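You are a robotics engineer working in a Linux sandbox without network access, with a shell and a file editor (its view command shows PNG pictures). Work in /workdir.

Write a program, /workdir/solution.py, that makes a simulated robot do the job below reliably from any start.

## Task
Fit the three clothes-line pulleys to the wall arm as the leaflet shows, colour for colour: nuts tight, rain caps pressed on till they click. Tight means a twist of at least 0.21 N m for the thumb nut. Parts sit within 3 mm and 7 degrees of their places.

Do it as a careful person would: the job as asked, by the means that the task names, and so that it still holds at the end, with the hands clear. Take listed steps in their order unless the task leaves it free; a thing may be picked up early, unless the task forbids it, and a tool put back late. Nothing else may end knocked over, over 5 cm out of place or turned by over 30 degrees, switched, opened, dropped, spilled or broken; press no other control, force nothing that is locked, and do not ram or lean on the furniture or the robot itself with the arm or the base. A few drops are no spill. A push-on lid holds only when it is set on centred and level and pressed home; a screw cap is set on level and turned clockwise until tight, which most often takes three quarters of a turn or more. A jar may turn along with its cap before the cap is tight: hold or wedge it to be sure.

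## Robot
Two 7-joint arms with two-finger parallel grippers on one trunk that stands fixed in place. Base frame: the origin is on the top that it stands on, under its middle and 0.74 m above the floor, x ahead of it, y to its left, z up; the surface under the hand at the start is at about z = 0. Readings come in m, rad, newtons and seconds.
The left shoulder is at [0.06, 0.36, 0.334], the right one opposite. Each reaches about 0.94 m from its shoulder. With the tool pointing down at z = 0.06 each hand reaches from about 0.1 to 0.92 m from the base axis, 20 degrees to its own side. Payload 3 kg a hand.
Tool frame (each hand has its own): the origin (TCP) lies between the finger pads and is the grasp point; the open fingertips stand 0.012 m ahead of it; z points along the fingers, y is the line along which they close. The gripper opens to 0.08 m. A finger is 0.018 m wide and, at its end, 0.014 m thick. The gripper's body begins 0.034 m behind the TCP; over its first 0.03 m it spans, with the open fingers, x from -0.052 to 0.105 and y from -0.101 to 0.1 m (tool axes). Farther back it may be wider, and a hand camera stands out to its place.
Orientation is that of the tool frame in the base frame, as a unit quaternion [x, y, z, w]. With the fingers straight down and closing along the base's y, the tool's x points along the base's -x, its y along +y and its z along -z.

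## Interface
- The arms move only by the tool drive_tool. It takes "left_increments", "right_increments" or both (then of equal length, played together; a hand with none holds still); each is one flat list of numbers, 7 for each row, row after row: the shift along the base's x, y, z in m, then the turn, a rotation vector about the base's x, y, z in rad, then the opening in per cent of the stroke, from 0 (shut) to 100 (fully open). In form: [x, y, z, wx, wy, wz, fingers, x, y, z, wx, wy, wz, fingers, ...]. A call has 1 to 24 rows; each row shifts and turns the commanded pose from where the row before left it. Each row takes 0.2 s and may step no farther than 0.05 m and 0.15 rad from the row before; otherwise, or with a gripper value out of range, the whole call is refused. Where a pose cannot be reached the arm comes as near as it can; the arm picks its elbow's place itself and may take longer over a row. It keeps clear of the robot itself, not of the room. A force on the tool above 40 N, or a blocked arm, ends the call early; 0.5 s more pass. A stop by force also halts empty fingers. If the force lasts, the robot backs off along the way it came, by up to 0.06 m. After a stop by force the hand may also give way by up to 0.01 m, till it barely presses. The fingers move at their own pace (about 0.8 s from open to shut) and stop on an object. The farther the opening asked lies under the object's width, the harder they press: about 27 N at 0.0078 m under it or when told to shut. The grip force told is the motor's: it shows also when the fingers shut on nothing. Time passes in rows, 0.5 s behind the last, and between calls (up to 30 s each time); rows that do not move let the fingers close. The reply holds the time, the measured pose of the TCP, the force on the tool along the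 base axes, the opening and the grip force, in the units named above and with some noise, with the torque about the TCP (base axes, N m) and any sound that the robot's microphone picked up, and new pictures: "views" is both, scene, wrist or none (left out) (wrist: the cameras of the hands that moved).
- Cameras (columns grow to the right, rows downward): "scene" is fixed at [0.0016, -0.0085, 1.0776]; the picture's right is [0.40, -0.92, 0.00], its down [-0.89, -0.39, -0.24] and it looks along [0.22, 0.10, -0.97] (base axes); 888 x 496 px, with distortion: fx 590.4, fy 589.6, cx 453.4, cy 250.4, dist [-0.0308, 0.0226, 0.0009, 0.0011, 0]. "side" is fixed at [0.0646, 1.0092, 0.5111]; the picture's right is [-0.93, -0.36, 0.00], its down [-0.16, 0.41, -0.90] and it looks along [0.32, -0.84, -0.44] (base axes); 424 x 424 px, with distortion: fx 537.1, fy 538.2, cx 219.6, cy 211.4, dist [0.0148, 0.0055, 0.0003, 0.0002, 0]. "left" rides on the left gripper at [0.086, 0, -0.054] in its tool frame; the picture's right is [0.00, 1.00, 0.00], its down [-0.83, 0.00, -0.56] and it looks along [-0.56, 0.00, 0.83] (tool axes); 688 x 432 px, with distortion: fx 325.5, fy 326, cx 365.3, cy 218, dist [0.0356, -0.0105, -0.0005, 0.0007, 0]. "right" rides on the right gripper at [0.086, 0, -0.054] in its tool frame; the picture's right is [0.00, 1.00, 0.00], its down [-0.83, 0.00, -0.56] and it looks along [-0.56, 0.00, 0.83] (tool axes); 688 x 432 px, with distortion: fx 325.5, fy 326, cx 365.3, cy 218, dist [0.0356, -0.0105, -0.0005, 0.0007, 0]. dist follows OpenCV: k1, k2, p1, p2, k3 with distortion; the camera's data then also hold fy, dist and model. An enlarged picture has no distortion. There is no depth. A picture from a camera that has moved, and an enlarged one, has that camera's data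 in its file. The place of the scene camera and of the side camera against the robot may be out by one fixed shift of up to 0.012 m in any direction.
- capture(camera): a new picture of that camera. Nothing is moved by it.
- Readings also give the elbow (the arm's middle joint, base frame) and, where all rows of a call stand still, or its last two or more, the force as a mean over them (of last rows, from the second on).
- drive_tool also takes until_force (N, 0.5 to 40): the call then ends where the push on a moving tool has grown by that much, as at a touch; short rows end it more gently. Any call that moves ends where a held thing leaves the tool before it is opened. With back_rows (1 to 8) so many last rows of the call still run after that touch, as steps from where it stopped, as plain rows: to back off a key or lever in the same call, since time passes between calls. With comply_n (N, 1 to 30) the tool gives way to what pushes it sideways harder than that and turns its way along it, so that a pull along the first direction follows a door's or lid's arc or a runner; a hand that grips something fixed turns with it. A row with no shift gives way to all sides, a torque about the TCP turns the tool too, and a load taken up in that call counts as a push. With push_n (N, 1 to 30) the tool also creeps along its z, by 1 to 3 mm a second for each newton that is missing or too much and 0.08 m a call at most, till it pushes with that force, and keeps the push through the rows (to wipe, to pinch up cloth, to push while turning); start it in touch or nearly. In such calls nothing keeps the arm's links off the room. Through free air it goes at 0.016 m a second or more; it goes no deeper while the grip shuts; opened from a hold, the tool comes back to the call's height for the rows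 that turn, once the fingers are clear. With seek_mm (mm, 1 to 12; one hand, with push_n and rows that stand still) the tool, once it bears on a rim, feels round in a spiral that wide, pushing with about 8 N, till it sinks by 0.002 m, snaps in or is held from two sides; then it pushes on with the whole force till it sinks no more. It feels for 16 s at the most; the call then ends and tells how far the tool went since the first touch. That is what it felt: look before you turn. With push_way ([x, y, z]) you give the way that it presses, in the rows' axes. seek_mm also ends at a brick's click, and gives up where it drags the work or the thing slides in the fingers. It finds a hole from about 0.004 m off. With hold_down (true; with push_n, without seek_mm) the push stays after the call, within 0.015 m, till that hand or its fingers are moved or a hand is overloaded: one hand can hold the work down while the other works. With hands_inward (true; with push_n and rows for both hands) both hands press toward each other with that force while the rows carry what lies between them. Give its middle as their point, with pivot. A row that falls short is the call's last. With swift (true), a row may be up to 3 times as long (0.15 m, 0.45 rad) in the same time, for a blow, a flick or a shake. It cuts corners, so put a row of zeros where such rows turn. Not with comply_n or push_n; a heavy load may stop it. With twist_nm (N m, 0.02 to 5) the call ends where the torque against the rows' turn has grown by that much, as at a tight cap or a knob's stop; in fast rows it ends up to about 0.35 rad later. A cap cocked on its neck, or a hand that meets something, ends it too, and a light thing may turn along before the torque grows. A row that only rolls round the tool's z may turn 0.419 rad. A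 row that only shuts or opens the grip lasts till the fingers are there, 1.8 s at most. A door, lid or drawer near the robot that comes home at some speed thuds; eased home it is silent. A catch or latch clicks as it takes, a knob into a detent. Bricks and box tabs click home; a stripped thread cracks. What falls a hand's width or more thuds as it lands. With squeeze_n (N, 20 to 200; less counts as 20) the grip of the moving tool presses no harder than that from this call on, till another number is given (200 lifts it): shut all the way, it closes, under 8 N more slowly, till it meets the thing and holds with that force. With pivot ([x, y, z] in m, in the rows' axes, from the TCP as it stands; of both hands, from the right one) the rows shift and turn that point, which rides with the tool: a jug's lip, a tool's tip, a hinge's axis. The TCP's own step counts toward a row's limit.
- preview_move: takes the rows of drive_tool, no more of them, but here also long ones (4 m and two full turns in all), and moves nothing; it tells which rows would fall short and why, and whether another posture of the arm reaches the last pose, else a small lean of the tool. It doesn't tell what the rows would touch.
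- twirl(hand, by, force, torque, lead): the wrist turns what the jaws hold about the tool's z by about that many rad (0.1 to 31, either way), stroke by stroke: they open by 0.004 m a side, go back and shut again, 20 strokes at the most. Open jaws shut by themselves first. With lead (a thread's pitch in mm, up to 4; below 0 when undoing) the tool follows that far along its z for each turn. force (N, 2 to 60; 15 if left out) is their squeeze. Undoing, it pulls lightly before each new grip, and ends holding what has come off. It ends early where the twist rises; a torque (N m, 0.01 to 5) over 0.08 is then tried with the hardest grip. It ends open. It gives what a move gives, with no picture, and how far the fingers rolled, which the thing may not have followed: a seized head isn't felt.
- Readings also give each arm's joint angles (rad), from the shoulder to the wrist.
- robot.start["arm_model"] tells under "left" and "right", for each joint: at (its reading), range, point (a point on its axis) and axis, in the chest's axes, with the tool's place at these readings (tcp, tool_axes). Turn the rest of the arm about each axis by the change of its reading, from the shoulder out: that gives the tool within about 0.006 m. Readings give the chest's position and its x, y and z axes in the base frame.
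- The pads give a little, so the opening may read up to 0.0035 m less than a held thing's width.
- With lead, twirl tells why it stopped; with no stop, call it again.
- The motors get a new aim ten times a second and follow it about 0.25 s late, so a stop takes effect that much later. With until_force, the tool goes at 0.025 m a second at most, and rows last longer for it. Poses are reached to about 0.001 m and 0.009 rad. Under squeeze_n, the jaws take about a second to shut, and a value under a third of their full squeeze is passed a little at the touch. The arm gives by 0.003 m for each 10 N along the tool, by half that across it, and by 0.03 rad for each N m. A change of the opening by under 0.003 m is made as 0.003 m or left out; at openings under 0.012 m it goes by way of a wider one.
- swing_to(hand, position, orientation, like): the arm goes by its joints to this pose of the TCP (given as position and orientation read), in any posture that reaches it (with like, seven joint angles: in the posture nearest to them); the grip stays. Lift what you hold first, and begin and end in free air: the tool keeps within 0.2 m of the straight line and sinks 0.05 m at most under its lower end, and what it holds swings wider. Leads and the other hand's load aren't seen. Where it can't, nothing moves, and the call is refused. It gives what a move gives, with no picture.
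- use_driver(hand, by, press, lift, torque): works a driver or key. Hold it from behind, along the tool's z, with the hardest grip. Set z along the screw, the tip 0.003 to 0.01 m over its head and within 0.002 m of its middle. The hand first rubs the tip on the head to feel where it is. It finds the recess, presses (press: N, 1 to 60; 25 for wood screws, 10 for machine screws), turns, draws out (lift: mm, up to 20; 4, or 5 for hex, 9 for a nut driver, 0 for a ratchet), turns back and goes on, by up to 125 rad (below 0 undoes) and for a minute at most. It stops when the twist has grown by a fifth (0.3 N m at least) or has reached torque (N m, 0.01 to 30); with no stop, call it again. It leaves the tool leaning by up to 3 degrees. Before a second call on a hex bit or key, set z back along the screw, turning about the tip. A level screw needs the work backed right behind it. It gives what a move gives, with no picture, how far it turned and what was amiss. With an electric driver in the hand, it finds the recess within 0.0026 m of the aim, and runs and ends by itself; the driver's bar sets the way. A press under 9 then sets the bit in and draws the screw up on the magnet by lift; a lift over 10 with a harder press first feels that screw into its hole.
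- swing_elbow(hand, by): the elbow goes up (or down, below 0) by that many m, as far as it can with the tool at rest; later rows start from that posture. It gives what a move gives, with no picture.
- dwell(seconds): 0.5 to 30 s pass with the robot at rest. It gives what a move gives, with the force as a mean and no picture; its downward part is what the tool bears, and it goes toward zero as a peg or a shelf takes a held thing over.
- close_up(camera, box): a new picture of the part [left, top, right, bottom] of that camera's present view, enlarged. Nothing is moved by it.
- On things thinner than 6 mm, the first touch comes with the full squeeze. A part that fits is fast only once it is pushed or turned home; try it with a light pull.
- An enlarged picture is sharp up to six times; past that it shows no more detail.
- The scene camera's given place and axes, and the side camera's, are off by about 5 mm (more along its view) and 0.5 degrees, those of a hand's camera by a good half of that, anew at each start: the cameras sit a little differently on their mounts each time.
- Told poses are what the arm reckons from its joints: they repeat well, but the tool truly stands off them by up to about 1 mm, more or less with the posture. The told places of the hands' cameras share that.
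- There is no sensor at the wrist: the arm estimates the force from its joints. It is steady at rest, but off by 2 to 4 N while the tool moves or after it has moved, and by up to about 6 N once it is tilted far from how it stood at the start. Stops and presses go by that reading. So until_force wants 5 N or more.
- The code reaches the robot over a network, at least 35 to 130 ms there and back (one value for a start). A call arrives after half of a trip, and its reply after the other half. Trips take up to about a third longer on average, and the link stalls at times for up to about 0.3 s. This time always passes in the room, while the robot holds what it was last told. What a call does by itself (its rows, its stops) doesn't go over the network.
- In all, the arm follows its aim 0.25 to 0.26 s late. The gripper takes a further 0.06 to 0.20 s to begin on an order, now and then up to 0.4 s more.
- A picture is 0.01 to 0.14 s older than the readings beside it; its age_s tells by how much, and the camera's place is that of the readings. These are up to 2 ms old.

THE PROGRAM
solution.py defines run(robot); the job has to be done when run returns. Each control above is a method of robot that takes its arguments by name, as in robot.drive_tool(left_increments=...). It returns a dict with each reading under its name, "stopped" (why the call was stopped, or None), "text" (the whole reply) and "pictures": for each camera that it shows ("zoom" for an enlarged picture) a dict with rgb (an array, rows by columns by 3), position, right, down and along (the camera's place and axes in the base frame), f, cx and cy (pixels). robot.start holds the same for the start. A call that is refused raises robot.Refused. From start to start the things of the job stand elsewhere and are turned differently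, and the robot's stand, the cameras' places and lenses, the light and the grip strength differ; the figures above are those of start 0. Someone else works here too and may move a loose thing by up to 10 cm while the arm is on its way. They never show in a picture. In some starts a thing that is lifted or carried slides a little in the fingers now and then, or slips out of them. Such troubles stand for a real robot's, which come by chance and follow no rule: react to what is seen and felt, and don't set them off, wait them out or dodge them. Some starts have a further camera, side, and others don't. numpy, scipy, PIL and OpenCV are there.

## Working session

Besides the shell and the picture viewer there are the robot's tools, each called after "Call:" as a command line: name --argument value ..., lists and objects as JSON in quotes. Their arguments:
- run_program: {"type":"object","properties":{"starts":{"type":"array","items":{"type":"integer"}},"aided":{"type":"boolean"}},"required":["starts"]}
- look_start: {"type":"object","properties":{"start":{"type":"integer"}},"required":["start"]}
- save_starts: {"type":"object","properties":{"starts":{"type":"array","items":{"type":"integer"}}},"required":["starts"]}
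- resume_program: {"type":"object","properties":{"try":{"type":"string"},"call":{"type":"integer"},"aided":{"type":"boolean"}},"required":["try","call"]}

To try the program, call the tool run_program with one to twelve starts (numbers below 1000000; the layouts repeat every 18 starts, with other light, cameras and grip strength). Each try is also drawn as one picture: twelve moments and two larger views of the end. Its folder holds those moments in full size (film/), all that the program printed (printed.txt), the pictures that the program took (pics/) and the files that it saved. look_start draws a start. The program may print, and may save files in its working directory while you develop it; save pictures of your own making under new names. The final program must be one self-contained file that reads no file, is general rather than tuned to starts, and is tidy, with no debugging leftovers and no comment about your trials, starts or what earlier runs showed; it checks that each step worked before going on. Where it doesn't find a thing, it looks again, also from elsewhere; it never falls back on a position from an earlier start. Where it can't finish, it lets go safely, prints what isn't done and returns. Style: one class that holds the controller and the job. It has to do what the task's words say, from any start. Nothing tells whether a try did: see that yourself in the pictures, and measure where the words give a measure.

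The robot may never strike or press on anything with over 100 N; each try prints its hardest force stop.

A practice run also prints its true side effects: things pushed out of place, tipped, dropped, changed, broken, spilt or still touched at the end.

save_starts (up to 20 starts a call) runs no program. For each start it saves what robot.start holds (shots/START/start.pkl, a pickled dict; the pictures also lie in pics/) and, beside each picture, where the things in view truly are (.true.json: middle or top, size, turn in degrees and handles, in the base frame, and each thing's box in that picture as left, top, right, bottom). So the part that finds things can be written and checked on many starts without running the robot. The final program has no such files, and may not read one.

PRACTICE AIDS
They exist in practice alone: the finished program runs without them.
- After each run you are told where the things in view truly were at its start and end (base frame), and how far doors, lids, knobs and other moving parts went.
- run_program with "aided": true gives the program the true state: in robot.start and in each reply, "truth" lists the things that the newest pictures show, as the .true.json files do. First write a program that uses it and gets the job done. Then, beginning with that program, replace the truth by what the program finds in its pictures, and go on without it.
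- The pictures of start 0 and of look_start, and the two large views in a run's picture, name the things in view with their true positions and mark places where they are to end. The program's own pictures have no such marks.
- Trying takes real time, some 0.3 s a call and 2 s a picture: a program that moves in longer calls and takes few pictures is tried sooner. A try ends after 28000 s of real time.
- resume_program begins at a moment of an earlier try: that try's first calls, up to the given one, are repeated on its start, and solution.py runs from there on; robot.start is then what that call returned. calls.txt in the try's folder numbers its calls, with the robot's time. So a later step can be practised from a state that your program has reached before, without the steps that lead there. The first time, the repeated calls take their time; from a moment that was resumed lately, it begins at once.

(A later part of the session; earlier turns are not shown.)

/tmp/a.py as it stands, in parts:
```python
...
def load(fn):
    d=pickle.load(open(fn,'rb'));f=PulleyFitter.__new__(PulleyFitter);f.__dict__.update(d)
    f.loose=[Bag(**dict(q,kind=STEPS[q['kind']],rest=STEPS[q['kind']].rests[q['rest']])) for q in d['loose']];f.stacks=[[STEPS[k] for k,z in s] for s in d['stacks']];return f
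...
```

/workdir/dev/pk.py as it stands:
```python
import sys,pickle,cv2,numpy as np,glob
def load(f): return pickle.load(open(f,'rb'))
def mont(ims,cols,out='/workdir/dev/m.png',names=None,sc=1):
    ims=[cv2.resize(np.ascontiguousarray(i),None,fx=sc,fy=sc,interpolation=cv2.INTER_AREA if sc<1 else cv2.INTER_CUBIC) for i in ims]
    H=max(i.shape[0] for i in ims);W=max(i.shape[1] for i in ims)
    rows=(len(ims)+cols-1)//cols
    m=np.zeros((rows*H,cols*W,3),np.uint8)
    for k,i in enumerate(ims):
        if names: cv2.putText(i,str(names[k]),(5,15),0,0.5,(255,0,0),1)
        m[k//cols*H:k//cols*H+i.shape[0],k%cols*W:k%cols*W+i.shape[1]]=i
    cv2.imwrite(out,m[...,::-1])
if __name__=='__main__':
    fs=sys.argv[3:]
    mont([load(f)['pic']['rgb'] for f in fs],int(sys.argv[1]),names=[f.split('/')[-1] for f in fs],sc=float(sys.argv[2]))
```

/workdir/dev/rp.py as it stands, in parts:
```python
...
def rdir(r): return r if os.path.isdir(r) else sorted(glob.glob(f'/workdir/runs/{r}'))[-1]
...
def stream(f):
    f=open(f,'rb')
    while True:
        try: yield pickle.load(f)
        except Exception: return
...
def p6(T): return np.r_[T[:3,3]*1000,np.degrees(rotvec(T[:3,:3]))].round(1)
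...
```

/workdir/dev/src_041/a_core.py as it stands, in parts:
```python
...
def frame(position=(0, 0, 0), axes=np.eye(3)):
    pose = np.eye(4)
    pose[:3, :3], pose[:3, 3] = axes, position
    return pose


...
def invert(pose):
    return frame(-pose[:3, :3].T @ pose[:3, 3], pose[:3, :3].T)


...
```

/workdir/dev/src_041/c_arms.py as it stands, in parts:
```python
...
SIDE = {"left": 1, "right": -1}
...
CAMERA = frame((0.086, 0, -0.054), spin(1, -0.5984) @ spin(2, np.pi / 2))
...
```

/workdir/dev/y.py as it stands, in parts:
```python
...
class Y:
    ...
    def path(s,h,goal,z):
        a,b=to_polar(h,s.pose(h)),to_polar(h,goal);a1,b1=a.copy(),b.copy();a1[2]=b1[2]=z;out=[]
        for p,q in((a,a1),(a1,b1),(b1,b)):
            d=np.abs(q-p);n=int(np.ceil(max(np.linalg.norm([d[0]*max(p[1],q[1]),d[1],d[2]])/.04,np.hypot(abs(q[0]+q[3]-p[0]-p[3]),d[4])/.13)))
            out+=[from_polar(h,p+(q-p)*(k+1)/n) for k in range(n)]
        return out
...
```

```bash
cd /workdir; grep -n "" runs/041_start4340/log.txt | sed -n '/#13[0-9] /,$p' | cut -c1-230 | head -150
```

```text
261:   #130 close_up [91, 89, 636, 432] P52 
262:> measure_held (., left, pulley, [  0.    0.   13.5 127.3 127.3   0. ]) [701/42]
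263:     locate look_for [341.8  49.4  84.7   0.1   0.2  45.9] share 0.86 L49
264:< measure_held [  -2.2   -0.2   14.2 -127.1 -127.1    0.1]
265:   #131 capture  P53 
266:     locate measure_arm [341.1 151.   -1.5  -0.   -0.  -88.7] share 0.88 L50
267:< line_up [341.8  52.2  12.3  67.5 166.6   0.1]
268:> thread_on (left, pulley, [341.6  52.3  12.3  67.5 166.6   0.1]) [703/42]
269:   #132 t232 l n2 d[ -0.9   3.1 -16.2] w-0.00 g0  -> [341.1  52.4  83.5] F [0.2, -0.1, -2.1] Tz -0.06 gap 55.8 29.4  
270:   #133 t235 l n9 d[ 0.  0. -8.] w0.00 g0 {'until_force': 7} -> [340.7  52.6  75.8] F [-0.9, 2.1, -1.8] Tz -0.01 gap 55.8 29.9  
271:   #134 t238 l n17 d[  0.    0.  -38.8] w0.00 g0 {'until_force': 9} -> [341.7  51.7  45.2] F [-0.5, -1.1, -0.7] Tz 0.08 gap 55.8 29.7 stopped in row 15 (left hand): the force on the tool changed by as much as was asked; the co
272:< thread_on True
273:> let_go (left) [724/42]
274:   #135 t240 l n2 d[0. 0. 0.] w0.00 g82  -> [341.6  52.6  45.3] F [-0.5, -0.7, 0.0] Tz 0.06 gap 65.6 0.0  
275:   #136 t241 l n5 d[ 0.   0.  69.8] w0.00 g82  -> [341.1  52.8 115.4] F [-0.3, 0.0, -1.8] Tz -0.02 gap 65.6 0.1  
276:> make_fast (pulley, 2) [729/42]
277:> see_on_stud (left, pulley, 2) [729/42]
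278:   #137 t242 l n2 d[0. 0. 0.] w0.00 g100  -> [341.2  52.8 115.4] F [-0.1, 0.8, -1.1] Tz -0.02 gap 79.7 0.1  
279:   #138 close_up [131, 74, 604, 371] P54 
280:   #139 capture  P55 
281:     locate measure_arm [341.2 150.4  -1.7   0.   -0.  -88.9] share 0.74 L51
282:     locate see_on_stud [342.7  51.3  30.2   0.5  -0.6 -88.9] share 0.86 L52
283:< see_on_stud [-0.9 -0.4 32.   0.7 -0.   0. ]
284:> press (pulley, 2, 0.0323) [733/43]
285:   #140 t245 l n2 d[ 1.4 -1.3  0. ] w-0.02 g30  -> [342.2  51.1 115.2] F [-1.6, 0.0, -0.8] Tz 0.02 gap 24.1 0.1  
286:   #141 t248 l n14 d[  0.    0.  -50.7] w0.00 g30 {'until_force': 15} -> [342.4  51.1  65.1] F [-1.0, -0.5, -2.3] Tz 0.06 gap 24.1 0.1  
287:   #142 t253 l n24 d[  0.    0.  -34.3] w0.00 g30 {'until_force': 30} -> [343.1  50.8  48.2] F [1.0, -1.9, 1.0] Tz 0.03 gap 24.1 0.1 stopped in row 21 (left hand): the force on the tool changed by as much as was asked; the com
288:   #143 t254 l n5 d[ 0.   0.  66.8] w0.00 g30  -> [342.3  51.3 114.7] F [-0.8, 1.0, -0.7] Tz -0.08 gap 24.1 0.1  
289:< press True
290:> see_on_stud (left, pulley, 2) [774/43]
291:   #144 t256 l n2 d[0. 0. 0.] w0.00 g100  -> [342.3  51.2 114.6] F [-0.9, 1.0, -0.6] Tz -0.08 gap 80.1 0.1  
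292:   #145 close_up [130, 70, 609, 371] P56 
293:   #146 capture  P57 
294:     locate measure_arm [341.2 150.5  -1.8   0.   -0.  -88.9] share 0.74 L53
295:     locate see_on_stud [343.1  50.8  16.5   0.3   0.  -88.9] share 0.95 L54
296:< see_on_stud [-0.3  0.  18.3  0.2  0.2  0. ]
297:< make_fast True
298:> fit_parts (5) [779/43]
299:> choose (pulley, (., ., ., ., ., .), (0, 1)) [779/43]
300:   #147 preview every row is in reach
301:< choose plan(left pulley green stud 0 polar [ 21. 407.  20.   9.  20.])
302:> pick (plan(left pulley green stud 0 polar [ 21. 407.  20.   9.  20.])) [789/47]
303:   #148 t265 l n19 d[ 96.  457.3 -55.1] w1.31 g88  -> [438.3 508.7  59.9] F [-0.3, 0.2, -0.5] Tz -0.15 gap 70.0 0.1  
304:   #149 close_up [164, 155, 559, 402] P58 
305:     locate pick [438.3 506.    2.6  -0.   -0.  120. ] share 0.92 L55
306:   #150 t266 l n2 d[  0.2  -1.5 -15. ] w0.00 g88  -> [438.1 507.1  45.2] F [0.5, 1.3, 0.0] Tz -0.1 gap 70.0 0.1  
307:   #151 t268 l n8 d[  0.   0. -25.] w0.00 g88 {'until_force': 8} -> [438.9 507.   19.7] F [0.0, 0.3, 1.1] Tz -0.15 gap 70.0 0.1  
308:   #152 t270 l n2 d[0. 0. 0.] w0.00 g0 {'squeeze_n': 30} -> [438.9 507.   19.8] F [-0.1, 0.1, 1.1] Tz -0.16 gap 57.0 30.4  
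309:> put (left, 0) [803/47]
310:> line_up (left, 0) [803/47]
311:   #153 t274 l n16 d[ -98.9 -256.7   82.3] w-1.03 g0  -> [339.7 250.  101.9] F [-0.1, 1.6, -1.4] Tz -0.07 gap 57.0 30.0  
312:   #154 close_up [127, 135, 599, 432] P59 
313:> measure_held (., left, pulley, [ -4.3  -0.   15.3 116.4 116.4  20.5]) [814/47]
314:     locate look_for [339.  251.1  85.1  -0.3  -0.2  61. ] share 0.80 L56
315:< measure_held [ -6.3  -0.   15.2 116.2 116.1  20.6]
316:   #155 capture  P60 
317:     locate measure_arm [341.1 150.5  -1.4   0.    0.  -89. ] share 0.90 L57
318:< line_up [ 338.9  250.8   15.2  -40.1 -155.    -6.9]
319:> thread_on (left, pulley, [ 338.7  250.9   15.2  -40.1 -155.    -6.9]) [815/48]
320:   #156 t275 l n2 d[ -1.7   1.  -15.7] w-0.00 g0  -> [337.8 251.2  86.2] F [0.3, 0.3, -0.5] Tz -0.09 gap 57.0 30.0  
321:   #157 t278 l n10 d[ 0.  0. -8.] w0.00 g0 {'until_force': 7} -> [338.6 251.2  78.1] F [0.7, -0.1, 0.4] Tz -0.05 gap 57.0 30.1  
322:   #158 t281 l n17 d[  0.    0.  -38.8] w0.00 g0 {'until_force': 9} -> [338.1 251.4  53.8] F [0.4, 0.3, -0.3] Tz -0.11 gap 57.0 30.4 stopped in row 12 (left hand): the force on the tool changed by as much as was asked; the com
323:< thread_on True
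324:> let_go (left) [833/48]
325:   #159 t282 l n2 d[0. 0. 0.] w0.00 g84  -> [338.  251.4  53.8] F [0.4, 0.3, -0.2] Tz -0.11 gap 67.0 0.0  
326:   #160 t284 l n5 d[ 0.   0.  61.2] w0.00 g84  -> [338.1 251.5 114.6] F [-0.2, 0.0, -1.2] Tz -0.2 gap 67.0 0.2  
327:> make_fast (pulley, 0) [840/48]
328:> see_on_stud (left, pulley, 0) [840/48]
329:   #161 t285 l n2 d[0. 0. 0.] w0.00 g100  -> [338.1 251.6 114.6] F [-0.3, 0.0, -1.3] Tz -0.2 gap 80.1 0.1  
330:   #162 close_up [145, 151, 577, 422] P61 
331:   #163 capture  P62 
332:     locate measure_arm [341.2 150.2  -1.3   0.   -0.  -89. ] share 0.98 L58
333:     locate see_on_stud [338.7 250.9  29.5  -0.1  -0.1 -89. ] share 0.30 L59
334:     locate see_on_stud [338.6 250.5  29.6  -2.9  -2.1 -89. ] share 0.33 L60
335:< make_fast False
336:> find_arm (left) [843/49]
337:   #164 t288 l n8 d[  44.2 -101.2  187.1] w0.51 g100  -> [381.7 150.  302. ] F [0.3, -0.2, 0.2] Tz -0.26 gap 80.1 0.1  
338:   #165 capture  P63 
339:     locate find_arm [340.5 149.6  -0.7  -0.1  -0.1 -89. ] share 0.63 L61
340:   #166 t294 l n8 d[ -43.4   99.4 -182.1] w0.02 g100  -> [338.8 249.8 120.2] F [-0.4, 0.9, 0.3] Tz -0.15 gap 80.1 0.1  
341:> make_fast (pulley, 0) [863/52]
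342:> see_on_stud (left, pulley, 0) [863/52]
343:   #167 t295 l n2 d[0. 0. 0.] w0.00 g100  -> [338.8 249.6 120.4] F [-0.5, 0.9, 0.2] Tz -0.13 gap 80.1 0.1  
344:   #168 close_up [206, 193, 516, 388] P64 
345:   #169 capture  P65 
346:     locate measure_arm [340.9 149.6  -0.9   0.    0.  -89. ] share 0.95 L62
347:     locate see_on_stud [338.5 250.5  30.1   0.5  -0.1 -89. ] share 0.20 L63
348:     locate see_on_stud [339.  249.8  30.2   0.3  -5.  -89. ] share 0.21 L64
349:< make_fast False
350:> scan (left, 0.3393, 0.2496) [866/53]
351:   #170 t298 l n7 d[ 41.5  -0.  182.1] w-0.02 g100  -> [379.9 249.3 302.3] F [0.3, 0.3, -1.4] Tz -0.36 gap 80.1 0.0  
352:   #171 close_up [206, 55, 516, 249] P66 
353:   #172 close_up [207, 182, 518, 377] P67 
354:  loose [('guard', '', 225, -101, 0, ''), ('nut', '', 238, -160, 0, ''), ('cap', '', 243, -214, 0, ''), ('guard', '', 324, -92, 0, ''), ('guard', '', 423, -83, 0, ''), ('nut', '', 330, -152, 0, ''), ('nut', '', 421, -143, 0, '
355:> scan (left, 0.4381, 0.5075) [879/57]
356:   #173 t304 l n11 d[ 98.8 257.9   0. ] w0.00 g100  -> [478.5 507.6 302.4] F [-0.7, 0.4, 0.1] Tz -0.21 gap 80.1 0.1  
357:   #174 close_up [207, 56, 517, 250] P68 
358:   #175 close_up [207, 182, 518, 378] P69 
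359:  loose [('guard', '', 225, -101, 0, ''), ('nut', '', 238, -160, 0, ''), ('cap', '', 243, -214, 0, ''), ('guard', '', 324, -92, 0, ''), ('guard', '', 423, -83, 0, ''), ('nut', '', 330, -152, 0, ''), ('nut', '', 421, -143, 0, '
360:> choose (pulley, (., ., ., ., ., .), (0, 1)) [892/59]
361:   #176 preview every row is in reach
362:< choose plan(left pulley red stud 1 polar [ 39. 251.  20.  -9.  30.])
363:> pick (plan(left pulley red stud 1 polar [ 39. 251.  20.  -9.  30.])) [897/60]
364:   #177 t312 l n13 d[-223.3   10.  -241.7] w0.52 g88  -> [255.6 517.3  60.6] F [-0.5, -0.7, -1.1] Tz -0.17 gap 70.0 0.0  
365:   #178 close_up [161, 175, 564, 429] P70 
366:     locate pick [254.5 515.5   3.1  -0.    0.  120. ] share 0.97 L69
367:   #179 t313 l n2 d[  0.1  -1.2 -15. ] w0.00 g88  -> [256.  515.8  45.2] F [-0.7, 0.4, -0.2] Tz -0.16 gap 70.0 0.1  
368:   #180 t315 l n8 d[  0.   0. -25.] w0.00 g88 {'until_force': 8} -> [255.7 515.7  20.3] F [-0.1, -0.3, -1.5] Tz -0.2 gap 70.0 0.0  
369:   #181 t317 l n2 d[0. 0. 0.] w0.00 g0 {'squeeze_n': 30} -> [255.8 515.7  20.3] F [-0.2, -0.3, -1.3] Tz -0.22 gap 57.1 29.6  
370:> put (left, 1) [914/61]
371:> line_up (left, 1) [914/61]
372:   #182 t321 l n20 d[  86.2 -367.9   82.3] w-1.29 g0  -> [342.  148.4 102.8] F [0.0, 0.5, -1.2] Tz -0.04 gap 57.1 30.0  
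373:   #183 close_up [132, 141, 594, 432] P71 
374:> measure_held (., left, pulley, [ -6.7   0.   15.1 110.4 110.4  29.6]) [929/61]
375:     locate look_for [341.3 149.3  85.8  -0.2  -0.2  45.6] share 0.86 L70
376:< measure_held [ -8.9  -0.1  14.5 110.2 110.2  29.9]
377:   #184 capture  P72 
378:     locate measure_arm [341.5 150.8  -0.7   0.   -0.  -88.8] share 0.43 L71
379:> withdraw () [931/61]
380:   #185 t323 l n2 d[ 0.   0.  12.3] w0.00 g0  -> [342.  148.7 115.1] F [-0.8, -0.2, -1.3] Tz -0.14 gap 57.1 29.9  
381:> untwist (left) [934/61]
382:> fit_parts (5) [934/61]
383:> find_arm (left) [934/61]
384:   #186 t325 l n8 d[ 39.8   1.2 187.1] w0.77 g0  -> [382.3 149.8 302.1] F [-0.4, 1.4, -1.3] Tz -0.25 gap 57.1 29.6  
385:   #187 capture  P73 
386:     locate find_arm [340.5 149.4  -0.7   0.   -0.2 -89. ] share 0.65 L72
387:> set_down (left) [944/64]
388:   #188 preview every row is in reach
389:   #189 t331 l n10 d[  48.    79.8 -259.9] w0.00 g0  -> [429.8 229.2  41.8] F [0.7, 0.1, -0.5] Tz -0.21 gap 57.1 29.6  
390:   #190 t335 l n17 d[  0.   0. -31.] w0.00 g0 {'until_force': 6} -> [430.4 229.7  16.2] F [-0.7, 1.2, -1.4] Tz -0.18 gap 57.1 30.2 stopped in row 16 (left hand): the force on the tool changed by as much as was asked; the comma
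391:> let_go (left) [971/64]
392:   #191 t336 l n2 d[0. 0. 0.] w0.00 g84  -> [430.4 229.7  16.2] F [-0.7, 1.0, -2.2] Tz -0.18 gap 67.2 0.0  
393:   #192 t338 l n6 d[ 0.   0.  98.8] w0.00 g84  -> [430.  229.2 115. ] F [0.7, 0.8, -0.8] Tz -0.29 gap 67.2 0.2  
394:> scan (left, 0.4300, 0.2294) [977/64]
395:   #193 t340 l n7 d[ 40.7  -0.3 187.1] w0.00 g100  -> [470.4 229.4 302.8] F [-0.1, 1.5, -0.5] Tz -0.16 gap 80.1 0.1  
396:   #194 close_up [207, 52, 518, 247] P74 
397:   #195 close_up [209, 180, 518, 374] P75 
398:  loose [('guard', '', 225, -101, 0, ''), ('nut', '', 238, -160, 0, ''), ('cap', '', 243, -214, 0, ''), ('guard', '', 324, -92, 0, ''), ('guard', '', 423, -83, 0, ''), ('nut', '', 330, -152, 0, ''), ('nut', '', 421, -143, 0, '
399:> scan (left, 0.2544, 0.5166) [986/67]
400:   #196 t346 l n13 d[-175.6  287.2    0. ] w0.00 g100  -> [295.  516.4 302.3] F [1.1, 0.8, -0.9] Tz -0.25 gap 80.1 0.1  
401:   #197 close_up [208, 52, 518, 247] P76 
402:   #198 close_up [209, 180, 518, 374] P77 
403:  loose [('guard', '', 225, -101, 0, ''), ('nut', '', 238, -160, 0, ''), ('cap', '', 243, -214, 0, ''), ('guard', '', 324, -92, 0, ''), ('guard', '', 423, -83, 0, ''), ('nut', '', 330, -152, 0, ''), ('nut', '', 421, -143, 0, '
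404:> choose (pulley, (., ., ., ., ., .), (0, 1)) [1000/69]
405:   #199 preview every row is in reach
406:< choose plan(left pulley red stud 1 polar [-19. 392.  15.   4.  10.])
407:> pick (plan(left pulley red stud 1 polar [-19. 392.  15.   4.  10.])) [1006/71]
408:   #200 t354 l n17 d[ 134.3 -286.7 -247.2] w-0.26 g88  -> [428.9 229.3  55. ] F [-0.1, -0.4, -1.6] Tz -0.13 gap 70.0 0.0  
409:   #201 close_up [173, 139, 550, 375] P78 
410:     locate pick [429.3 230.8  -1.3  -0.   -0.   75. ] share 0.91 L77
```

```bash
cd /workdir; grep -n "" runs/041_start4340/log.txt | sed -n '165,262p' | cut -c1-200
```

```text
165:< see_on_stud [-0.4  0.2 13.3  0.   0.1 -0. ]
166:< make_fast True
167:> fit_parts (4) [523/23]
168:> choose (pulley, (., ., ., ., ., .), (0, 1, 2)) [523/23]
169:   #84 preview every row is in reach
170:< choose plan(left pulley blue stud 2 polar [ 28. 324.  19.   2.  10.])
171:> pick (plan(left pulley blue stud 2 polar [ 28. 324.  19.   2.  10.])) [534/28]
172:   #85 t167 l n21 d[  2.6 463.  -56.1] w1.54 g88  -> [346.6 514.5  59. ] F [-1.2, 1.1, -2.1] Tz 0.06 gap 69.7 0.1  
173:   #86 close_up [163, 129, 555, 375] P33 
174:     locate pick [346.3 511.    2.6  -0.   -0.  120. ] share 0.89 L30
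175:   #87 t168 l n2 d[  0.2  -0.8 -15. ] w0.00 g88  -> [346.9 513.3  43.3] F [-1.3, -0.7, -0.7] Tz 0.05 gap 69.7 0.1  
176:   #88 t170 l n8 d[  0.   0. -25.] w0.00 g88 {'until_force': 8} -> [346.7 513.   18.4] F [-1.0, 0.2, -0.6] Tz -0.02 gap 69.7 0.0  
177:   #89 t172 l n2 d[0. 0. 0.] w0.00 g0 {'squeeze_n': 30} -> [346.7 513.   18.4] F [-0.9, 0.3, -0.6] Tz -0.02 gap 57.0 30.1  
178:> put (left, 2) [556/28]
179:> line_up (left, 2) [556/28]
180:   #90 t178 l n23 d[  -3.1 -460.8   82.3] w-1.55 g0  -> [343.2  52.2 101.1] F [-0.7, -0.5, -1.6] Tz 0.05 gap 57.0 29.8  
181:   #91 close_up [103, 105, 623, 432] P34 
182:> measure_held (., left, pulley, [ -2.   -0.   14.8 122.  122.   10.7]) [571/28]
183:     locate look_for [342.5  53.8  85.2  -0.   -0.2  31.3] share 0.83 L31
184:< measure_held [ -2.8  -0.   14.8 121.8 121.8  10.7]
185:   #92 capture  P35 
186:     locate measure_arm [341.3 151.2  -1.4   0.   -0.  -88.7] share 0.83 L32
187:   #93 t179 l n2 d[-0.2  0.4 -1.3] w0.00 g0  -> [343.6  52.3  99.9] F [0.4, 0.2, -1.1] Tz 0.06 gap 57.0 29.8  
188:   #94 close_up [103, 105, 623, 432] P36 
189:> measure_held (., left, pulley, [ -2.8  -0.   14.8 121.8 121.8  10.7]) [575/28]
190:     locate look_for [342.7  53.8  83.7   0.    0.2  31.4] share 0.85 L33
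191:< measure_held [ -2.8  -0.   14.8 121.8 121.7  10.6]
192:   #95 capture  P37 
193:     locate measure_arm [341.3 151.1  -1.8   0.   -0.  -88.7] share 0.86 L34
194:   #96 t180 l n2 d[ 0.1 -0.1 -0.4] w0.00 g0  -> [343.5  52.3  99.9] F [0.4, 0.2, -1.1] Tz 0.06 gap 57.0 29.9  
195:   #97 close_up [103, 105, 623, 432] P38 
196:> measure_held (., left, pulley, [ -2.8  -0.   14.8 121.8 121.7  10.6]) [581/29]
197:     locate look_for [342.7  53.8  83.7   0.    0.2  31.4] share 0.85 L35
198:< measure_held [ -2.8  -0.   14.8 121.8 121.7  10.6]
199:   #98 capture  P39 
200:     locate measure_arm [341.3 151.1  -1.8   0.   -0.  -88.7] share 0.84 L36
201:   #99 t182 l n2 d[0. 0. 0.] w-0.00 g0  -> [343.5  52.3  99.9] F [0.3, 0.3, -1.0] Tz 0.05 gap 57.0 30.1  
202:   #100 close_up [103, 105, 623, 432] P40 
203:> measure_held (., left, pulley, [ -2.8  -0.   14.8 121.8 121.7  10.6]) [587/29]
204:     locate look_for [342.7  53.8  83.7   0.    0.3  31.4] share 0.86 L37
205:< measure_held [ -2.8  -0.   14.8 121.8 121.7  10.6]
206:   #101 capture  P41 
207:     locate measure_arm [341.3 151.1  -1.8   0.   -0.  -88.7] share 0.85 L38
208:   #102 t184 l n2 d[ 0.   0.  -0.1] w0.00 g0  -> [343.5  52.3  99.9] F [0.4, 0.2, -1.0] Tz 0.05 gap 57.0 30.0  
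209:   #103 close_up [103, 105, 623, 432] P42 
210:> measure_held (., left, pulley, [ -2.8  -0.   14.8 121.8 121.7  10.6]) [592/29]
211:     locate look_for [342.7  53.8  83.7   0.    0.2  31.4] share 0.86 L39
212:< measure_held [ -2.8  -0.   14.8 121.8 121.8  10.6]
213:   #104 capture  P43 
214:     locate measure_arm [341.3 151.1  -1.8   0.   -0.  -88.7] share 0.85 L40
215:   #105 t185 l n2 d[0.  0.  0.1] w0.00 g0  -> [343.5  52.3  99.9] F [0.4, 0.2, -1.0] Tz 0.05 gap 57.0 30.1  
216:   #106 close_up [103, 105, 623, 432] P44 
217:> measure_held (., left, pulley, [ -2.8  -0.   14.8 121.8 121.8  10.6]) [597/30]
218:     locate look_for [342.7  53.8  83.7  -0.    0.2  31.4] share 0.83 L41
219:< measure_held [ -2.8  -0.   14.8 121.8 121.7  10.6]
220:   #107 capture  P45 
221:     locate measure_arm [341.3 151.1  -1.8   0.   -0.  -88.7] share 0.83 L42
222:   #108 t186 l n2 d[0. 0. 0.] w0.00 g0  -> [343.5  52.3  99.9] F [0.5, 0.2, -1.0] Tz 0.05 gap 57.0 30.4  
223:> withdraw () [601/30]
224:   #109 t188 l n2 d[ 0.   0.  15.5] w0.00 g0  -> [343.5  52.7 114.8] F [-1.3, -1.2, -0.9] Tz -0.03 gap 57.0 29.8  
225:> untwist (left) [603/30]
226:> fit_parts (4) [603/30]
227:> find_arm (left) [603/30]
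228:   #110 t190 l n11 d[ 39.   99.9 187.1] w1.02 g0  -> [382.6 152.6 301.7] F [-0.4, 0.7, -0.3] Tz -0.33 gap 57.0 30.1  
229:   #111 capture  P46 
230:     locate find_arm [340.6 149.2  -0.8  -0.1  -0.  -88.9] share 0.84 L43
231:> set_down (left) [614/32]
232:   #112 preview every row is in reach
233:   #113 t196 l n11 d[  47.4  -81.5 -261.9] w-0.52 g0  -> [430.2  70.5  39.7] F [-0.2, 0.1, -0.2] Tz -0.02 gap 57.0 30.0  
234:   #114 t200 l n17 d[  0.   0. -31.] w0.00 g0 {'until_force': 6} -> [430.7  70.8  14.3] F [-0.7, -0.4, -0.3] Tz -0.06 gap 57.0 29.8 stopped in row 16 (left hand): the force on the tool changed by 
235:> let_go (left) [635/32]
236:   #115 t201 l n2 d[0. 0. 0.] w0.00 g84  -> [430.7  70.8  14.2] F [-0.9, -0.4, -0.6] Tz -0.07 gap 67.0 0.2  
237:   #116 t203 l n7 d[  0.    0.  100.7] w0.00 g84  -> [430.3  71.7 115. ] F [-0.3, -0.8, -0.6] Tz -0.15 gap 67.0 0.1  
238:> scan (left, 0.4300, 0.0692) [640/33]
239:   #117 t205 l n7 d[ 40.4  -1.6 187.1] w0.52 g100  -> [470.7  69.6 302.2] F [1.3, -0.4, -0.7] Tz -0.29 gap 80.1 0.2  
240:   #118 close_up [206, 52, 517, 247] P47 
241:   #119 close_up [208, 180, 518, 374] P48 
242:  loose [('pulley', 'red', 254, 517, 0, ''), ('pulley', 'green', 438, 507, 0, ''), ('guard', '', 225, -101, 0, ''), ('nut', '', 238, -160, 0, ''), ('cap', '', 243, -214, 0, ''), ('guard', '', 324,
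243:> scan (left, 0.3460, 0.5118) [650/35]
244:   #120 t212 l n17 d[-84.  442.6   0. ] w0.00 g100  -> [386.  512.4 302.4] F [-0.2, 0.5, -0.9] Tz -0.16 gap 80.1 0.1  
245:   #121 close_up [207, 52, 518, 248] P49 
246:   #122 close_up [208, 180, 518, 375] P50 
247:  loose [('guard', '', 225, -101, 0, ''), ('nut', '', 238, -160, 0, ''), ('cap', '', 243, -214, 0, ''), ('guard', '', 324, -92, 0, ''), ('guard', '', 423, -83, 0, ''), ('nut', '', 330, -152, 0, ''
248:> choose (pulley, (., ., ., ., ., .), (0, 1, 2)) [663/38]
249:   #123 preview every row is in reach
250:< choose plan(left pulley blue stud 2 polar [-38. 469.  14.  23.  -0.])
251:> pick (plan(left pulley blue stud 2 polar [-38. 469.  14.  23.  -0.])) [675/42]
252:   #124 t223 l n20 d[  42.  -440.8 -248.6] w-0.26 g88  -> [428.5  71.4  53.3] F [-1.0, 0.4, 0.1] Tz 0.03 gap 70.0 0.0  
253:   #125 close_up [170, 120, 542, 354] P51 
254:     locate pick [429.6  71.8  -1.7  -0.   -0.   75. ] share 0.88 L48
255:   #126 t224 l n2 d[  0.5   0.8 -15. ] w0.00 g88  -> [429.1  71.5  38. ] F [-1.2, -0.5, -1.3] Tz 0.02 gap 70.0 0.0  
256:   #127 t226 l n8 d[  0.   0. -25.] w0.00 g88 {'until_force': 8} -> [429.   72.4  13.5] F [-0.1, 1.3, -0.2] Tz 0.07 gap 70.0 0.1  
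257:   #128 t228 l n2 d[0. 0. 0.] w0.00 g0 {'squeeze_n': 30} -> [429.   72.4  13.5] F [-0.1, 1.2, -0.1] Tz 0.06 gap 55.8 30.3  
258:> put (left, 2) [691/42]
259:> line_up (left, 2) [691/42]
260:   #129 t231 l n12 d[-87.1 -22.6  86.3] w-0.51 g0  -> [341.1  49.5  99.8] F [1.3, 0.6, -1.4] Tz -0.09 gap 55.8 29.9  
261:   #130 close_up [91, 89, 636, 432] P52 
262:> measure_held (., left, pulley, [  0.    0.   13.5 127.3 127.3   0. ]) [701/42]
```

```bash
cd /workdir; cat > dev/x/lu.py <<'E'
import sys;sys.path.insert(0,'/workdir/dev')
from rp import *
r='041_start4340'
for n,name,kw,d in stream(rdir(r)+'/rec.pkl'):
    if 89<=n<=99:
        if 'left_position' in d: print(n,name,'read',p6(frame(d['left_position'],Rotation.from_quat(d['left_orientation']).as_matrix())), np.reshape(kw.get('left_increments',np.zeros(7)),(-1,7)).sum(0)[:6]*1000)
        for k,p in d['pictures'].items():
            u,_,vt=np.linalg.svd(np.array([p['right'],p['down'],p['along']]).T)
            print(n,name,'pic ',p6(frame(p['position'],u@vt)@invert(CAMERA)))
s=pickle.load(open(rdir(r)+'/state_83.pkl','rb'));print({h:p6(m) for h,m in s['mount'].items()},p6(s['aim']['left']),p6(s['tool']['left']))
m=s['mount']['left'];print(m[:3,:3]@m[:3,:3].T-np.eye(3), np.linalg.det(m[:3,:3]))
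print(np.linalg.det(s['aim']['left'][:3,:3]),np.linalg.det(s['tool']['left'][:3,:3]))
E
python3 dev/x/lu.py
```

```text
89 drive_tool read [ 346.7  513.    18.4   44.2 -164.2    4.1] [0. 0. 0. 0. 0. 0.]
90 drive_tool read [ 343.2   52.2  101.1  -83.7 -149.    -7.4] [   -3.1  -460.8    82.3     0.      0.  -1552.4]
91 close_up pic  [ 342.5   53.9  100.2  -83.8 -149.    -7.4]
92 capture pic  [ 342.6   54.   100.2  -83.7 -149.    -7.4]
93 drive_tool read [ 343.6   52.3   99.9  -83.6 -148.7   -7. ] [-0.2  0.4 -1.3  1.5  6.4  4.8]
94 close_up pic  [ 342.8   54.    98.8  -83.6 -148.7   -6.9]
95 capture pic  [ 342.7   54.    98.8  -83.6 -148.7   -6.9]
96 drive_tool read [ 343.5   52.3   99.9  -83.6 -148.7   -7. ] [ 0.1 -0.1 -0.4 -0.5  0.3  1. ]
97 close_up pic  [ 342.8   54.    98.8  -83.6 -148.7   -6.9]
98 capture pic  [ 342.8   54.    98.8  -83.6 -148.7   -6.9]
99 drive_tool read [ 343.5   52.3   99.9  -83.6 -148.7   -7. ] [ 0.   0.   0.   0.2  0.  -0.4]
{'left': array([-0.1,  3.2,  7.5, -0. ,  0.4,  0.1]), 'right': array([ 0.1, -5. , -3.9, -0. ,  0.2, -0. ])} [ 344.    49.1  115.   -72.1 -129.1  -22.6] [ 343.6   52.8  115.1  -72.1 -129.2  -22.6]
[[-0.  0.  0.]
 [ 0. -0. -0.]
 [ 0. -0. -0.]] 0.9999999999999953
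0.9999999999999998 0.9999999999999915
```

```bash
cd /workdir; cat > dev/x/lu2.py <<'E'
import sys;sys.path.insert(0,'/workdir/dev')
from rp import *
for r in sorted(glob.glob('/workdir/runs/041_*'))+sorted(glob.glob('/workdir/runs/036_*')):
    T={};E={'left':[],'right':[]};S={}
    for n,name,kw,d in stream(rdir(r)+'/rec.pkl'):
        for h in SIDE:
            if h+'_position' in d: T[h]=frame(d[h+'_position'],Rotation.from_quat(d[h+'_orientation']).as_matrix())
        for k,p in d['pictures'].items():
            h=kw.get('camera',k)
            if h not in SIDE: continue
            u,_,vt=np.linalg.svd(np.array([p['right'],p['down'],p['along']]).T)
            e=p6(invert(T[h])@frame(p['position'],u@vt)@invert(CAMERA))
            if n==0: S[h]=e
            else: E[h].append(e)
    print(r[-10:],*['%s start %s med %s sd %s'%(h[0],S[h][:3],np.median(E[h],0).round(1),np.std(E[h],0).round(1)[:3]) for h in SIDE])
E
python3 dev/x/lu2.py
```

```text
_start1001 l start [ 0.4 -0.4 -0. ] med [ 0.1 -0.3  0.1  0.   0.1  0. ] sd [0.2 0.2 0.2] r start [ 0.6  0.2 -0. ] med [0.3 0.2 0.1 0.  0.  0. ] sd [0.2 0.2 0.2]
start11018 l start [-0.2 -0.3  0.3] med [-0.2  0.1  0.   0.   0.   0. ] sd [0.2 0.3 0.2] r start [ 0.3 -0.3  0.1] med [ 0.3 -0.3  0.   0.   0.1  0. ] sd [0.3 0.3 0.1]
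start12131 l start [0.5 0.6 0. ] med [ 0.4  0.5  0.4 -0.1  0.1  0. ] sd [0.2 0.2 0.2] r start [-0.   0.   0.1] med [ 0.1  0.2  0.3 -0.1  0.1  0. ] sd [0.2 0.3 0.1]
start13244 l start [-0.4 -0.3  0.3] med [-0.3 -0.2  0.   0.   0.1  0. ] sd [0.2 0.4 0.2] r start [ 0.4 -0.7 -0.1] med [ 0.4 -0.1  0.2  0.1  0.1  0. ] sd [0.2 0.3 0.2]
_start2114 l start [ 0.2 -0.4 -0.1] med [ 0.2 -0.2  0.  -0.1  0.   0. ] sd [0.2 0.2 0.2] r start [1.1 0.2 0.8] med [1.  0.1 0.6 0.1 0.  0. ] sd [0.2 0.2 0.2]
_start3227 l start [-0.2 -0.5 -0.2] med [-0.2 -0.2 -0.2  0.1  0.   0. ] sd [0.3 0.3 0.3] r start [ 0.6 -0.4  0.4] med [ 0.5 -0.1  0.3  0.1  0.1  0. ] sd [0.3 0.3 0.2]
_start4340 l start [1.2 0.4 1.2] med [1.5 0.3 1.  0.1 0.  0. ] sd [0.3 0.3 0.3] r start [-0.1 -0.1 -0.1] med [-0.2 -0.3 -0.1  0.1  0.1  0. ] sd [0.1 0.2 0.3]
_start5453 l start [ 0. -0. -0.] med [-0.2  0.1  0.  -0.1  0.1 -0.1] sd [0.1 0.3 0.2] r start [ 0.5 -0.4 -0.2] med [ 0.2 -0.1 -0.1 -0.1  0.   0. ] sd [0.2 0.1 0.1]
_start6566 l start [-0.4  0.   0.2] med [-0.4  0.3 -0.2  0.   0.   0. ] sd [0.2 0.4 0.2] r start [-0.  -0.   0.1] med [-0.1 -0.6 -0.1  0.1  0.1  0. ] sd [0.5 0.3 0.2]
_start7679 l start [-0.3  0.   0.1] med [-0.2  0.5 -0.   0.   0.   0. ] sd [0.2 0.4 0.2] r start [-0.2 -0.3  0.2] med [ 0.4 -0.3  0.3  0.   0.1  0. ] sd [0.3 0.2 0.2]
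_start8792 l start [-0.2  0.2  0.1] med [-0.1  0.2  0.1  0.   0.1  0. ] sd [0.2 0.2 0.2] r start [-0.  -0.1  0.2] med [ 0.3 -0.2  0.1  0.   0.1  0. ] sd [0.2 0.2 0.2]
_start9905 l start [-0.3  0.1  0.2] med [-0.3  0.5 -0.1  0.   0.  -0.1] sd [0.2 0.3 0.2] r start [0.3 0.  0.2] med [-0.2 -0.2 -0.1  0.1  0.1 -0.1] sd [0.2 0.  0.2]
36_start73 l start [-0.3 -0.6  0.2] med [-0.3  0.   0.   0.   0.1  0. ] sd [0.2 0.4 0.2] r start [ 0.3 -0.8  0. ] med [ 0.4 -0.3  0.2  0.   0.1  0.1] sd [0.3 0.3 0.2]
36_start75 l start [0.8 0.3 0.5] med [ 0.5 -0.2  0.3  0.   0.1 -0.1] sd [0.2 0.3 0.2] r start [0.5 0.4 0.1] med [ 0.1  0.4  0.1  0.   0.1 -0.1] sd [0.3 0.2 0.2]
36_start76 l start [0.6 0.5 0.2] med [0.5 0.  0.3 0.  0.1 0. ] sd [0.2 0.3 0.2] r start [0.2 0.3 0.4] med [0.2 0.1 0.1 0.  0.1 0. ] sd [0.2 0.2 0.2]
36_start77 l start [-0.5 -0.1  0.3] med [-0.1  0.2 -0.1  0.   0.   0. ] sd [0.2 0.3 0.2] r start [ 0.  -0.5  0.3] med [ 0.4 -0.2  0.2  0.1  0.1  0. ] sd [0.3 0.2 0.2]
36_start78 l start [0.3 0.6 0.2] med [0.2 0.4 0.1 0.1 0.  0. ] sd [0.2 0.1 0.1] r start [0.4 0.1 0.2] med [ 0.2 -0.1  0.1  0.   0.1  0. ] sd [0.2 0.2 0.2]
36_start79 l start [0.1 0.1 0.4] med [0.  0.  0.1 0.  0.1 0. ] sd [0.2 0.2 0.2] r start [ 0.4 -0.1  0.2] med [ 0.4  0.   0.2 -0.1  0.1  0. ] sd [0.2 0.2 0.2]
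36_start80 l start [ 0.5 -0.2  0.5] med [ 0.2 -0.5  0.2  0.   0.2  0.1] sd [0.2 0.2 0.3] r start [0.8 0.  0.3] med [ 0.4  0.2  0.2 -0.1  0.2  0. ] sd [0.2 0.2 0.2]
36_start83 l start [-0.1  0.1  0.3] med [-0.2  0.3  0.   0.   0.1 -0.1] sd [0.2 0.3 0.2] r start [ 0.3 -0.3 -0. ] med [ 0.5  0.   0.1  0.   0.  -0.1] sd [0.3 0.2 0.2]
36_start84 l start [ 0.6  0.2 -0. ] med [ 0.5 -0.3  0.3  0.   0.1  0. ] sd [0.2 0.3 0.2] r start [0.2 0.2 0.3] med [0.1 0.2 0.1 0.  0.1 0. ] sd [0.2 0.2 0.2]
36_start85 l start [0.9 0.  0.2] med [ 0.5 -0.1  0.3  0.   0.1  0. ] sd [0.2 0.3 0.2] r start [0.  0.6 0.2] med [0.1 0.1 0.2 0.  0.1 0.1] sd [0.3 0.3 0.2]
36_start87 l start [-0.2  0.1  0.2] med [-0.2  0.2  0.1  0.1  0.1  0. ] sd [0.2 0.2 0.2] r start [ 0.4 -0.2  0.6] med [ 0.5 -0.1  0.4  0.   0.1  0. ] sd [0.3 0.3 0.2]
36_start88 l start [-0.2  0.6  0.1] med [0.2 0.4 0.2 0.  0.1 0.1] sd [0.3 0.2 0.2] r start [ 0.  -0.4  0.3] med [ 0.2 -0.3  0.2  0.   0.1  0. ] sd [0.3 0.2 0.2]
```

```bash
cd /workdir; cat > dev/x/lu3.py <<'E'
import sys;sys.path.insert(0,'/workdir/dev')
from rp import *
for r in sorted(glob.glob('/workdir/runs/041_*')):
    T={};E={'left':[],'right':[]};A={};AE={'left':[],'right':[]}
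    for n,name,kw,d in stream(rdir(r)+'/rec.pkl'):
        for h in SIDE:
            if h+'_position' in d: T[h]=frame(d[h+'_position'],Rotation.from_quat(d[h+'_orientation']).as_matrix())
        for k,p in d['pictures'].items():
            h=kw.get('camera',k)
            if h not in SIDE: continue
            u,_,vt=np.linalg.svd(np.array([p['right'],p['down'],p['along']]).T)
            B=frame(p['position'],u@vt)@invert(CAMERA)
            E[h].append((T[h][:3,:3],(B[:3,3]-T[h][:3,3])*1000))
    o=[]
    for h in SIDE:
        M=np.vstack([np.c_[R,np.eye(3)] for R,_ in E[h]]);b=np.concatenate([e for _,e in E[h]])
        x=np.linalg.lstsq(M,b,rcond=None)[0];o.append('%s n%d tool %s base %s res %.2f'%(h[0],len(E[h]),x[:3].round(1),x[3:].round(1),np.std(M@x-b)))
    print(r[-10:],*o)
E
python3 dev/x/lu3.py
```

```text
_start1001 l n48 tool [ 0.3 -0.  -0.1] base [-0.1 -0.4 -0.2] res 0.16 r n63 tool [ 0.3  0.1 -0.2] base [-0.2  0.1 -0.3] res 0.17
start11018 l n53 tool [ 0.3  0.  -0.1] base [ 0.4 -0.2 -0.2] res 0.15 r n12 tool [ 0.4 -0.1 -0.4] base [-0.  -0.4 -0.5] res 0.13
start12131 l n33 tool [0.3 0.1 0.1] base [-0.2  0.5 -0.3] res 0.15 r n15 tool [ 0.5 -0.2 -0. ] base [ 0.3  0.4 -0.4] res 0.16
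start13244 l n42 tool [ 0.3 -0.  -0.1] base [ 0.6 -0.3 -0.3] res 0.15 r n77 tool [ 0.2 -0.  -0.1] base [-0.1 -0.4 -0.3] res 0.15
_start2114 l n53 tool [ 0.3  0.  -0. ] base [-0.  -0.3 -0.1] res 0.17 r n59 tool [1.1 0.1 0.3] base [-0.   0.1 -0.2] res 0.18
_start3227 l n43 tool [0.2 0.  0. ] base [ 0.4 -0.6 -0. ] res 0.18 r n66 tool [ 0.3  0.  -0.1] base [-0.  -0.5 -0.3] res 0.18
_start4340 l n84 tool [ 1.8 -0.1  0.7] base [ 0.3  0.3 -0.5] res 0.21 r n14 tool [ 0.   2.7 -0.1] base [ 0.2 -3.  -0.1] res 0.20
_start5453 l n53 tool [ 0.3  0.1 -0.1] base [ 0.4 -0.2 -0.3] res 0.14 r n10 tool [ 0.3  0.  -0.3] base [ 0.  -0.1 -0.3] res 0.12
_start6566 l n30 tool [ 0.4  0.1 -0.1] base [ 0.8  0.  -0.3] res 0.17 r n19 tool [ 0.2 -0.2 -0.2] base [ 0.3 -0.3 -0.4] res 0.18
_start7679 l n47 tool [ 0.4  0.1 -0.2] base [ 0.6  0.1 -0.4] res 0.16 r n69 tool [0.2 0.  0.1] base [ 0.2 -0.3 -0.2] res 0.14
_start8792 l n56 tool [ 0.3 -0.   0. ] base [ 0.4  0.1 -0.2] res 0.16 r n59 tool [ 0.2 -0.1  0.1] base [ 0.1 -0.2 -0. ] res 0.17
_start9905 l n43 tool [ 0.1  0.2 -0. ] base [ 0.5 -0.1 -0.1] res 0.15 r n8 tool [  0.3 -18.8  -0.3] base [ 0.2 18.6 -0.4] res 0.15
```

```bash
cd /workdir; cat > dev/x/lu4.py <<'E'
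import sys;sys.path.insert(0,'/workdir/dev')
from rp import *
n,name,kw,d=next(stream(rdir('041_start4340')+'/rec.pkl'))
print(d.keys());print(d['text'][:1500]);print(d['pictures']['left'])
print(ls:=sorted(glob.glob('/workdir/shots/*')))
for f in ls:
    s=pickle.load(open(f+'/start.pkl','rb'));o=[]
    for h in SIDE:
        T=frame(s[h+'_position'],Rotation.from_quat(s[h+'_orientation']).as_matrix());p=s['pictures'][h]
        u,_,vt=np.linalg.svd(np.array([p['right'],p['down'],p['along']]).T)
        o.append(p6(invert(T)@frame(p['position'],u@vt)@invert(CAMERA)))
    print(f[-4:],*o)
E
python3 dev/x/lu4.py
```

```text
dict_keys(['stopped', 'text', 'time', 'left_position', 'left_orientation', 'left_contact_force', 'left_wrist_torque', 'left_finger_gap', 'left_gripper_force', 'left_joint angles', 'left_elbow', 'right_position', 'right_orientation', 'right_contact_force', 'right_wrist_torque', 'right_finger_gap', 'right_gripper_force', 'right_joint angles', 'right_elbow', 'chest position', 'chest axes', 'pictures', 'arm_model'])
time: 0.0
left_position: [0.5599, 0.1467, 0.3118]
left_orientation: [0.0, 1.0, 0.0, 0.0]
left_contact_force: [0.0, 0.0, 0.0]
left_wrist_torque: [0.0, 0.0, 0.0]
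left_finger_gap: 0.0801
left_gripper_force: 0.0
left_joint angles: [0.311, 0.007, 0.093, 2.114, 0.0, 1.021, 0.403]
left_elbow: [0.1381, 0.3272, 0.6491]
right_position: [0.5299, -0.2301, 0.3385]
right_orientation: [0.0, 1.0, 0.0, -0.001]
right_contact_force: [0.0, 0.0, 0.0]
right_wrist_torque: [0.0, 0.0, 0.0]
right_finger_gap: 0.0801
right_gripper_force: 0.0
right_joint angles: [0.171, -0.182, 0.094, 2.258, 0.019, 1.068, 0.253]
right_elbow: [0.0819, -0.3482, 0.6601]
chest position: [0.0001, -0.0, 0.334]
chest axes: [[1.0, -0.0004, 0.0], [0.0004, 1.0, 0.0], [0.0, 0.0, 1.0]]
{'position': array([0.47, 0.15, 0.36]), 'right': array([ 0.,  1., -0.]), 'down': array([0.83, 0.  , 0.56]), 'along': array([ 0.56, -0.  , -0.83]), 'f': 325.5, 'cx': 365.3, 'cy': 218.0, 'fy': 326.0, 'dist': array([ 0.04, -0.01, -0.  ,  0.  ,  0.  ]), 'model': 'radial', 'age_s': 0.076, 'rgb': None}
['/workdir/shots/0', '/workdir/shots/1', '/workdir/shots/10', '/workdir/shots/11', '/workdir/shots/12', '/workdir/shots/13', '/workdir/shots/14', '/workdir/shots/15', '/workdir/shots/16', '/workdir/shots/17', '/workdir/shots/2', '/workdir/shots/3', '/workdir/shots/4', '/workdir/shots/5', '/workdir/shots/6', '/workdir/shots/7', '/workdir/shots/8', '/workdir/shots/9']
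ts/0 [ 0.4 -0.5  0.1 -0.   0.  -0. ] [ 0.5 -0.  -0.2 -0.   0.   0.1]
ts/1 [ 0.4 -0.3 -0.1 -0.1  0.1  0.1] [ 0.5  0.   0.3 -0.1  0.   0. ]
s/10 [ 0.4  0.6 -0.1 -0.   0.  -0.1] [-0.1  0.5  0.4 -0.  -0.  -0.1]
s/11 [ 0.2  0.4  0.3 -0.1  0.1 -0.1] [ 0.3  0.3  0.1 -0.1  0.1 -0.1]
s/12 [ 0.6 -0.1  0.1 -0.   0.1 -0.1] [ 0.4  0.4 -0.  -0.  -0.  -0.1]
s/13 [-0.1 -0.1  0.2  0.1  0.  -0. ] [ 0.3 -0.6  0.   0.1  0.  -0.1]
s/14 [ 0.7  0.4  0.4  0.1  0.1 -0.1] [ 0.3  0.3  0.5  0.1  0.1 -0.1]
s/15 [-0.1  0.3 -0.1  0.   0.  -0. ] [ 0.2 -0.   0.2  0.   0.  -0. ]
s/16 [ 0.5 -0.4 -0.1 -0.1  0.1 -0.1] [ 0.1  0.2  0.1 -0.1  0.1 -0. ]
s/17 [ 0.2  0.3  0.5  0.   0.1 -0.1] [ 0.2 -0.2  0.5  0.   0.1  0. ]
ts/2 [-0.2  0.2  0.   0.1  0.  -0. ] [ 0.  -0.1  0.1  0.   0.  -0. ]
ts/3 [ 0.9 -0.   0.3  0.1  0.1 -0. ] [0.3 0.1 0.1 0.1 0.1 0. ]
ts/4 [-0.2 -0.3  0.4 -0.   0.   0. ] [ 0.3 -0.3  0.3  0.   0.1  0.1]
ts/5 [ 0.1  0.4  0.1 -0.1  0.  -0. ] [-0.   0.   0.2 -0.1  0.1  0. ]
ts/6 [-0.3  0.4 -0.1 -0.1  0.  -0. ] [-0.3 -0.  -0.1 -0.   0.  -0. ]
ts/7 [ 0.5  0.1 -0.3  0.  -0.  -0. ] [ 0.1  0.4  0.3 -0.  -0.   0. ]
ts/8 [ 0.7  0.4  0.2 -0.1 -0.  -0. ] [ 0.1 -0.   0.2 -0.1 -0.   0.1]
ts/9 [ 0.5  0.6  0.3 -0.2  0.1  0. ] [ 0.   0.   0.4 -0.1  0.1 -0. ]
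```

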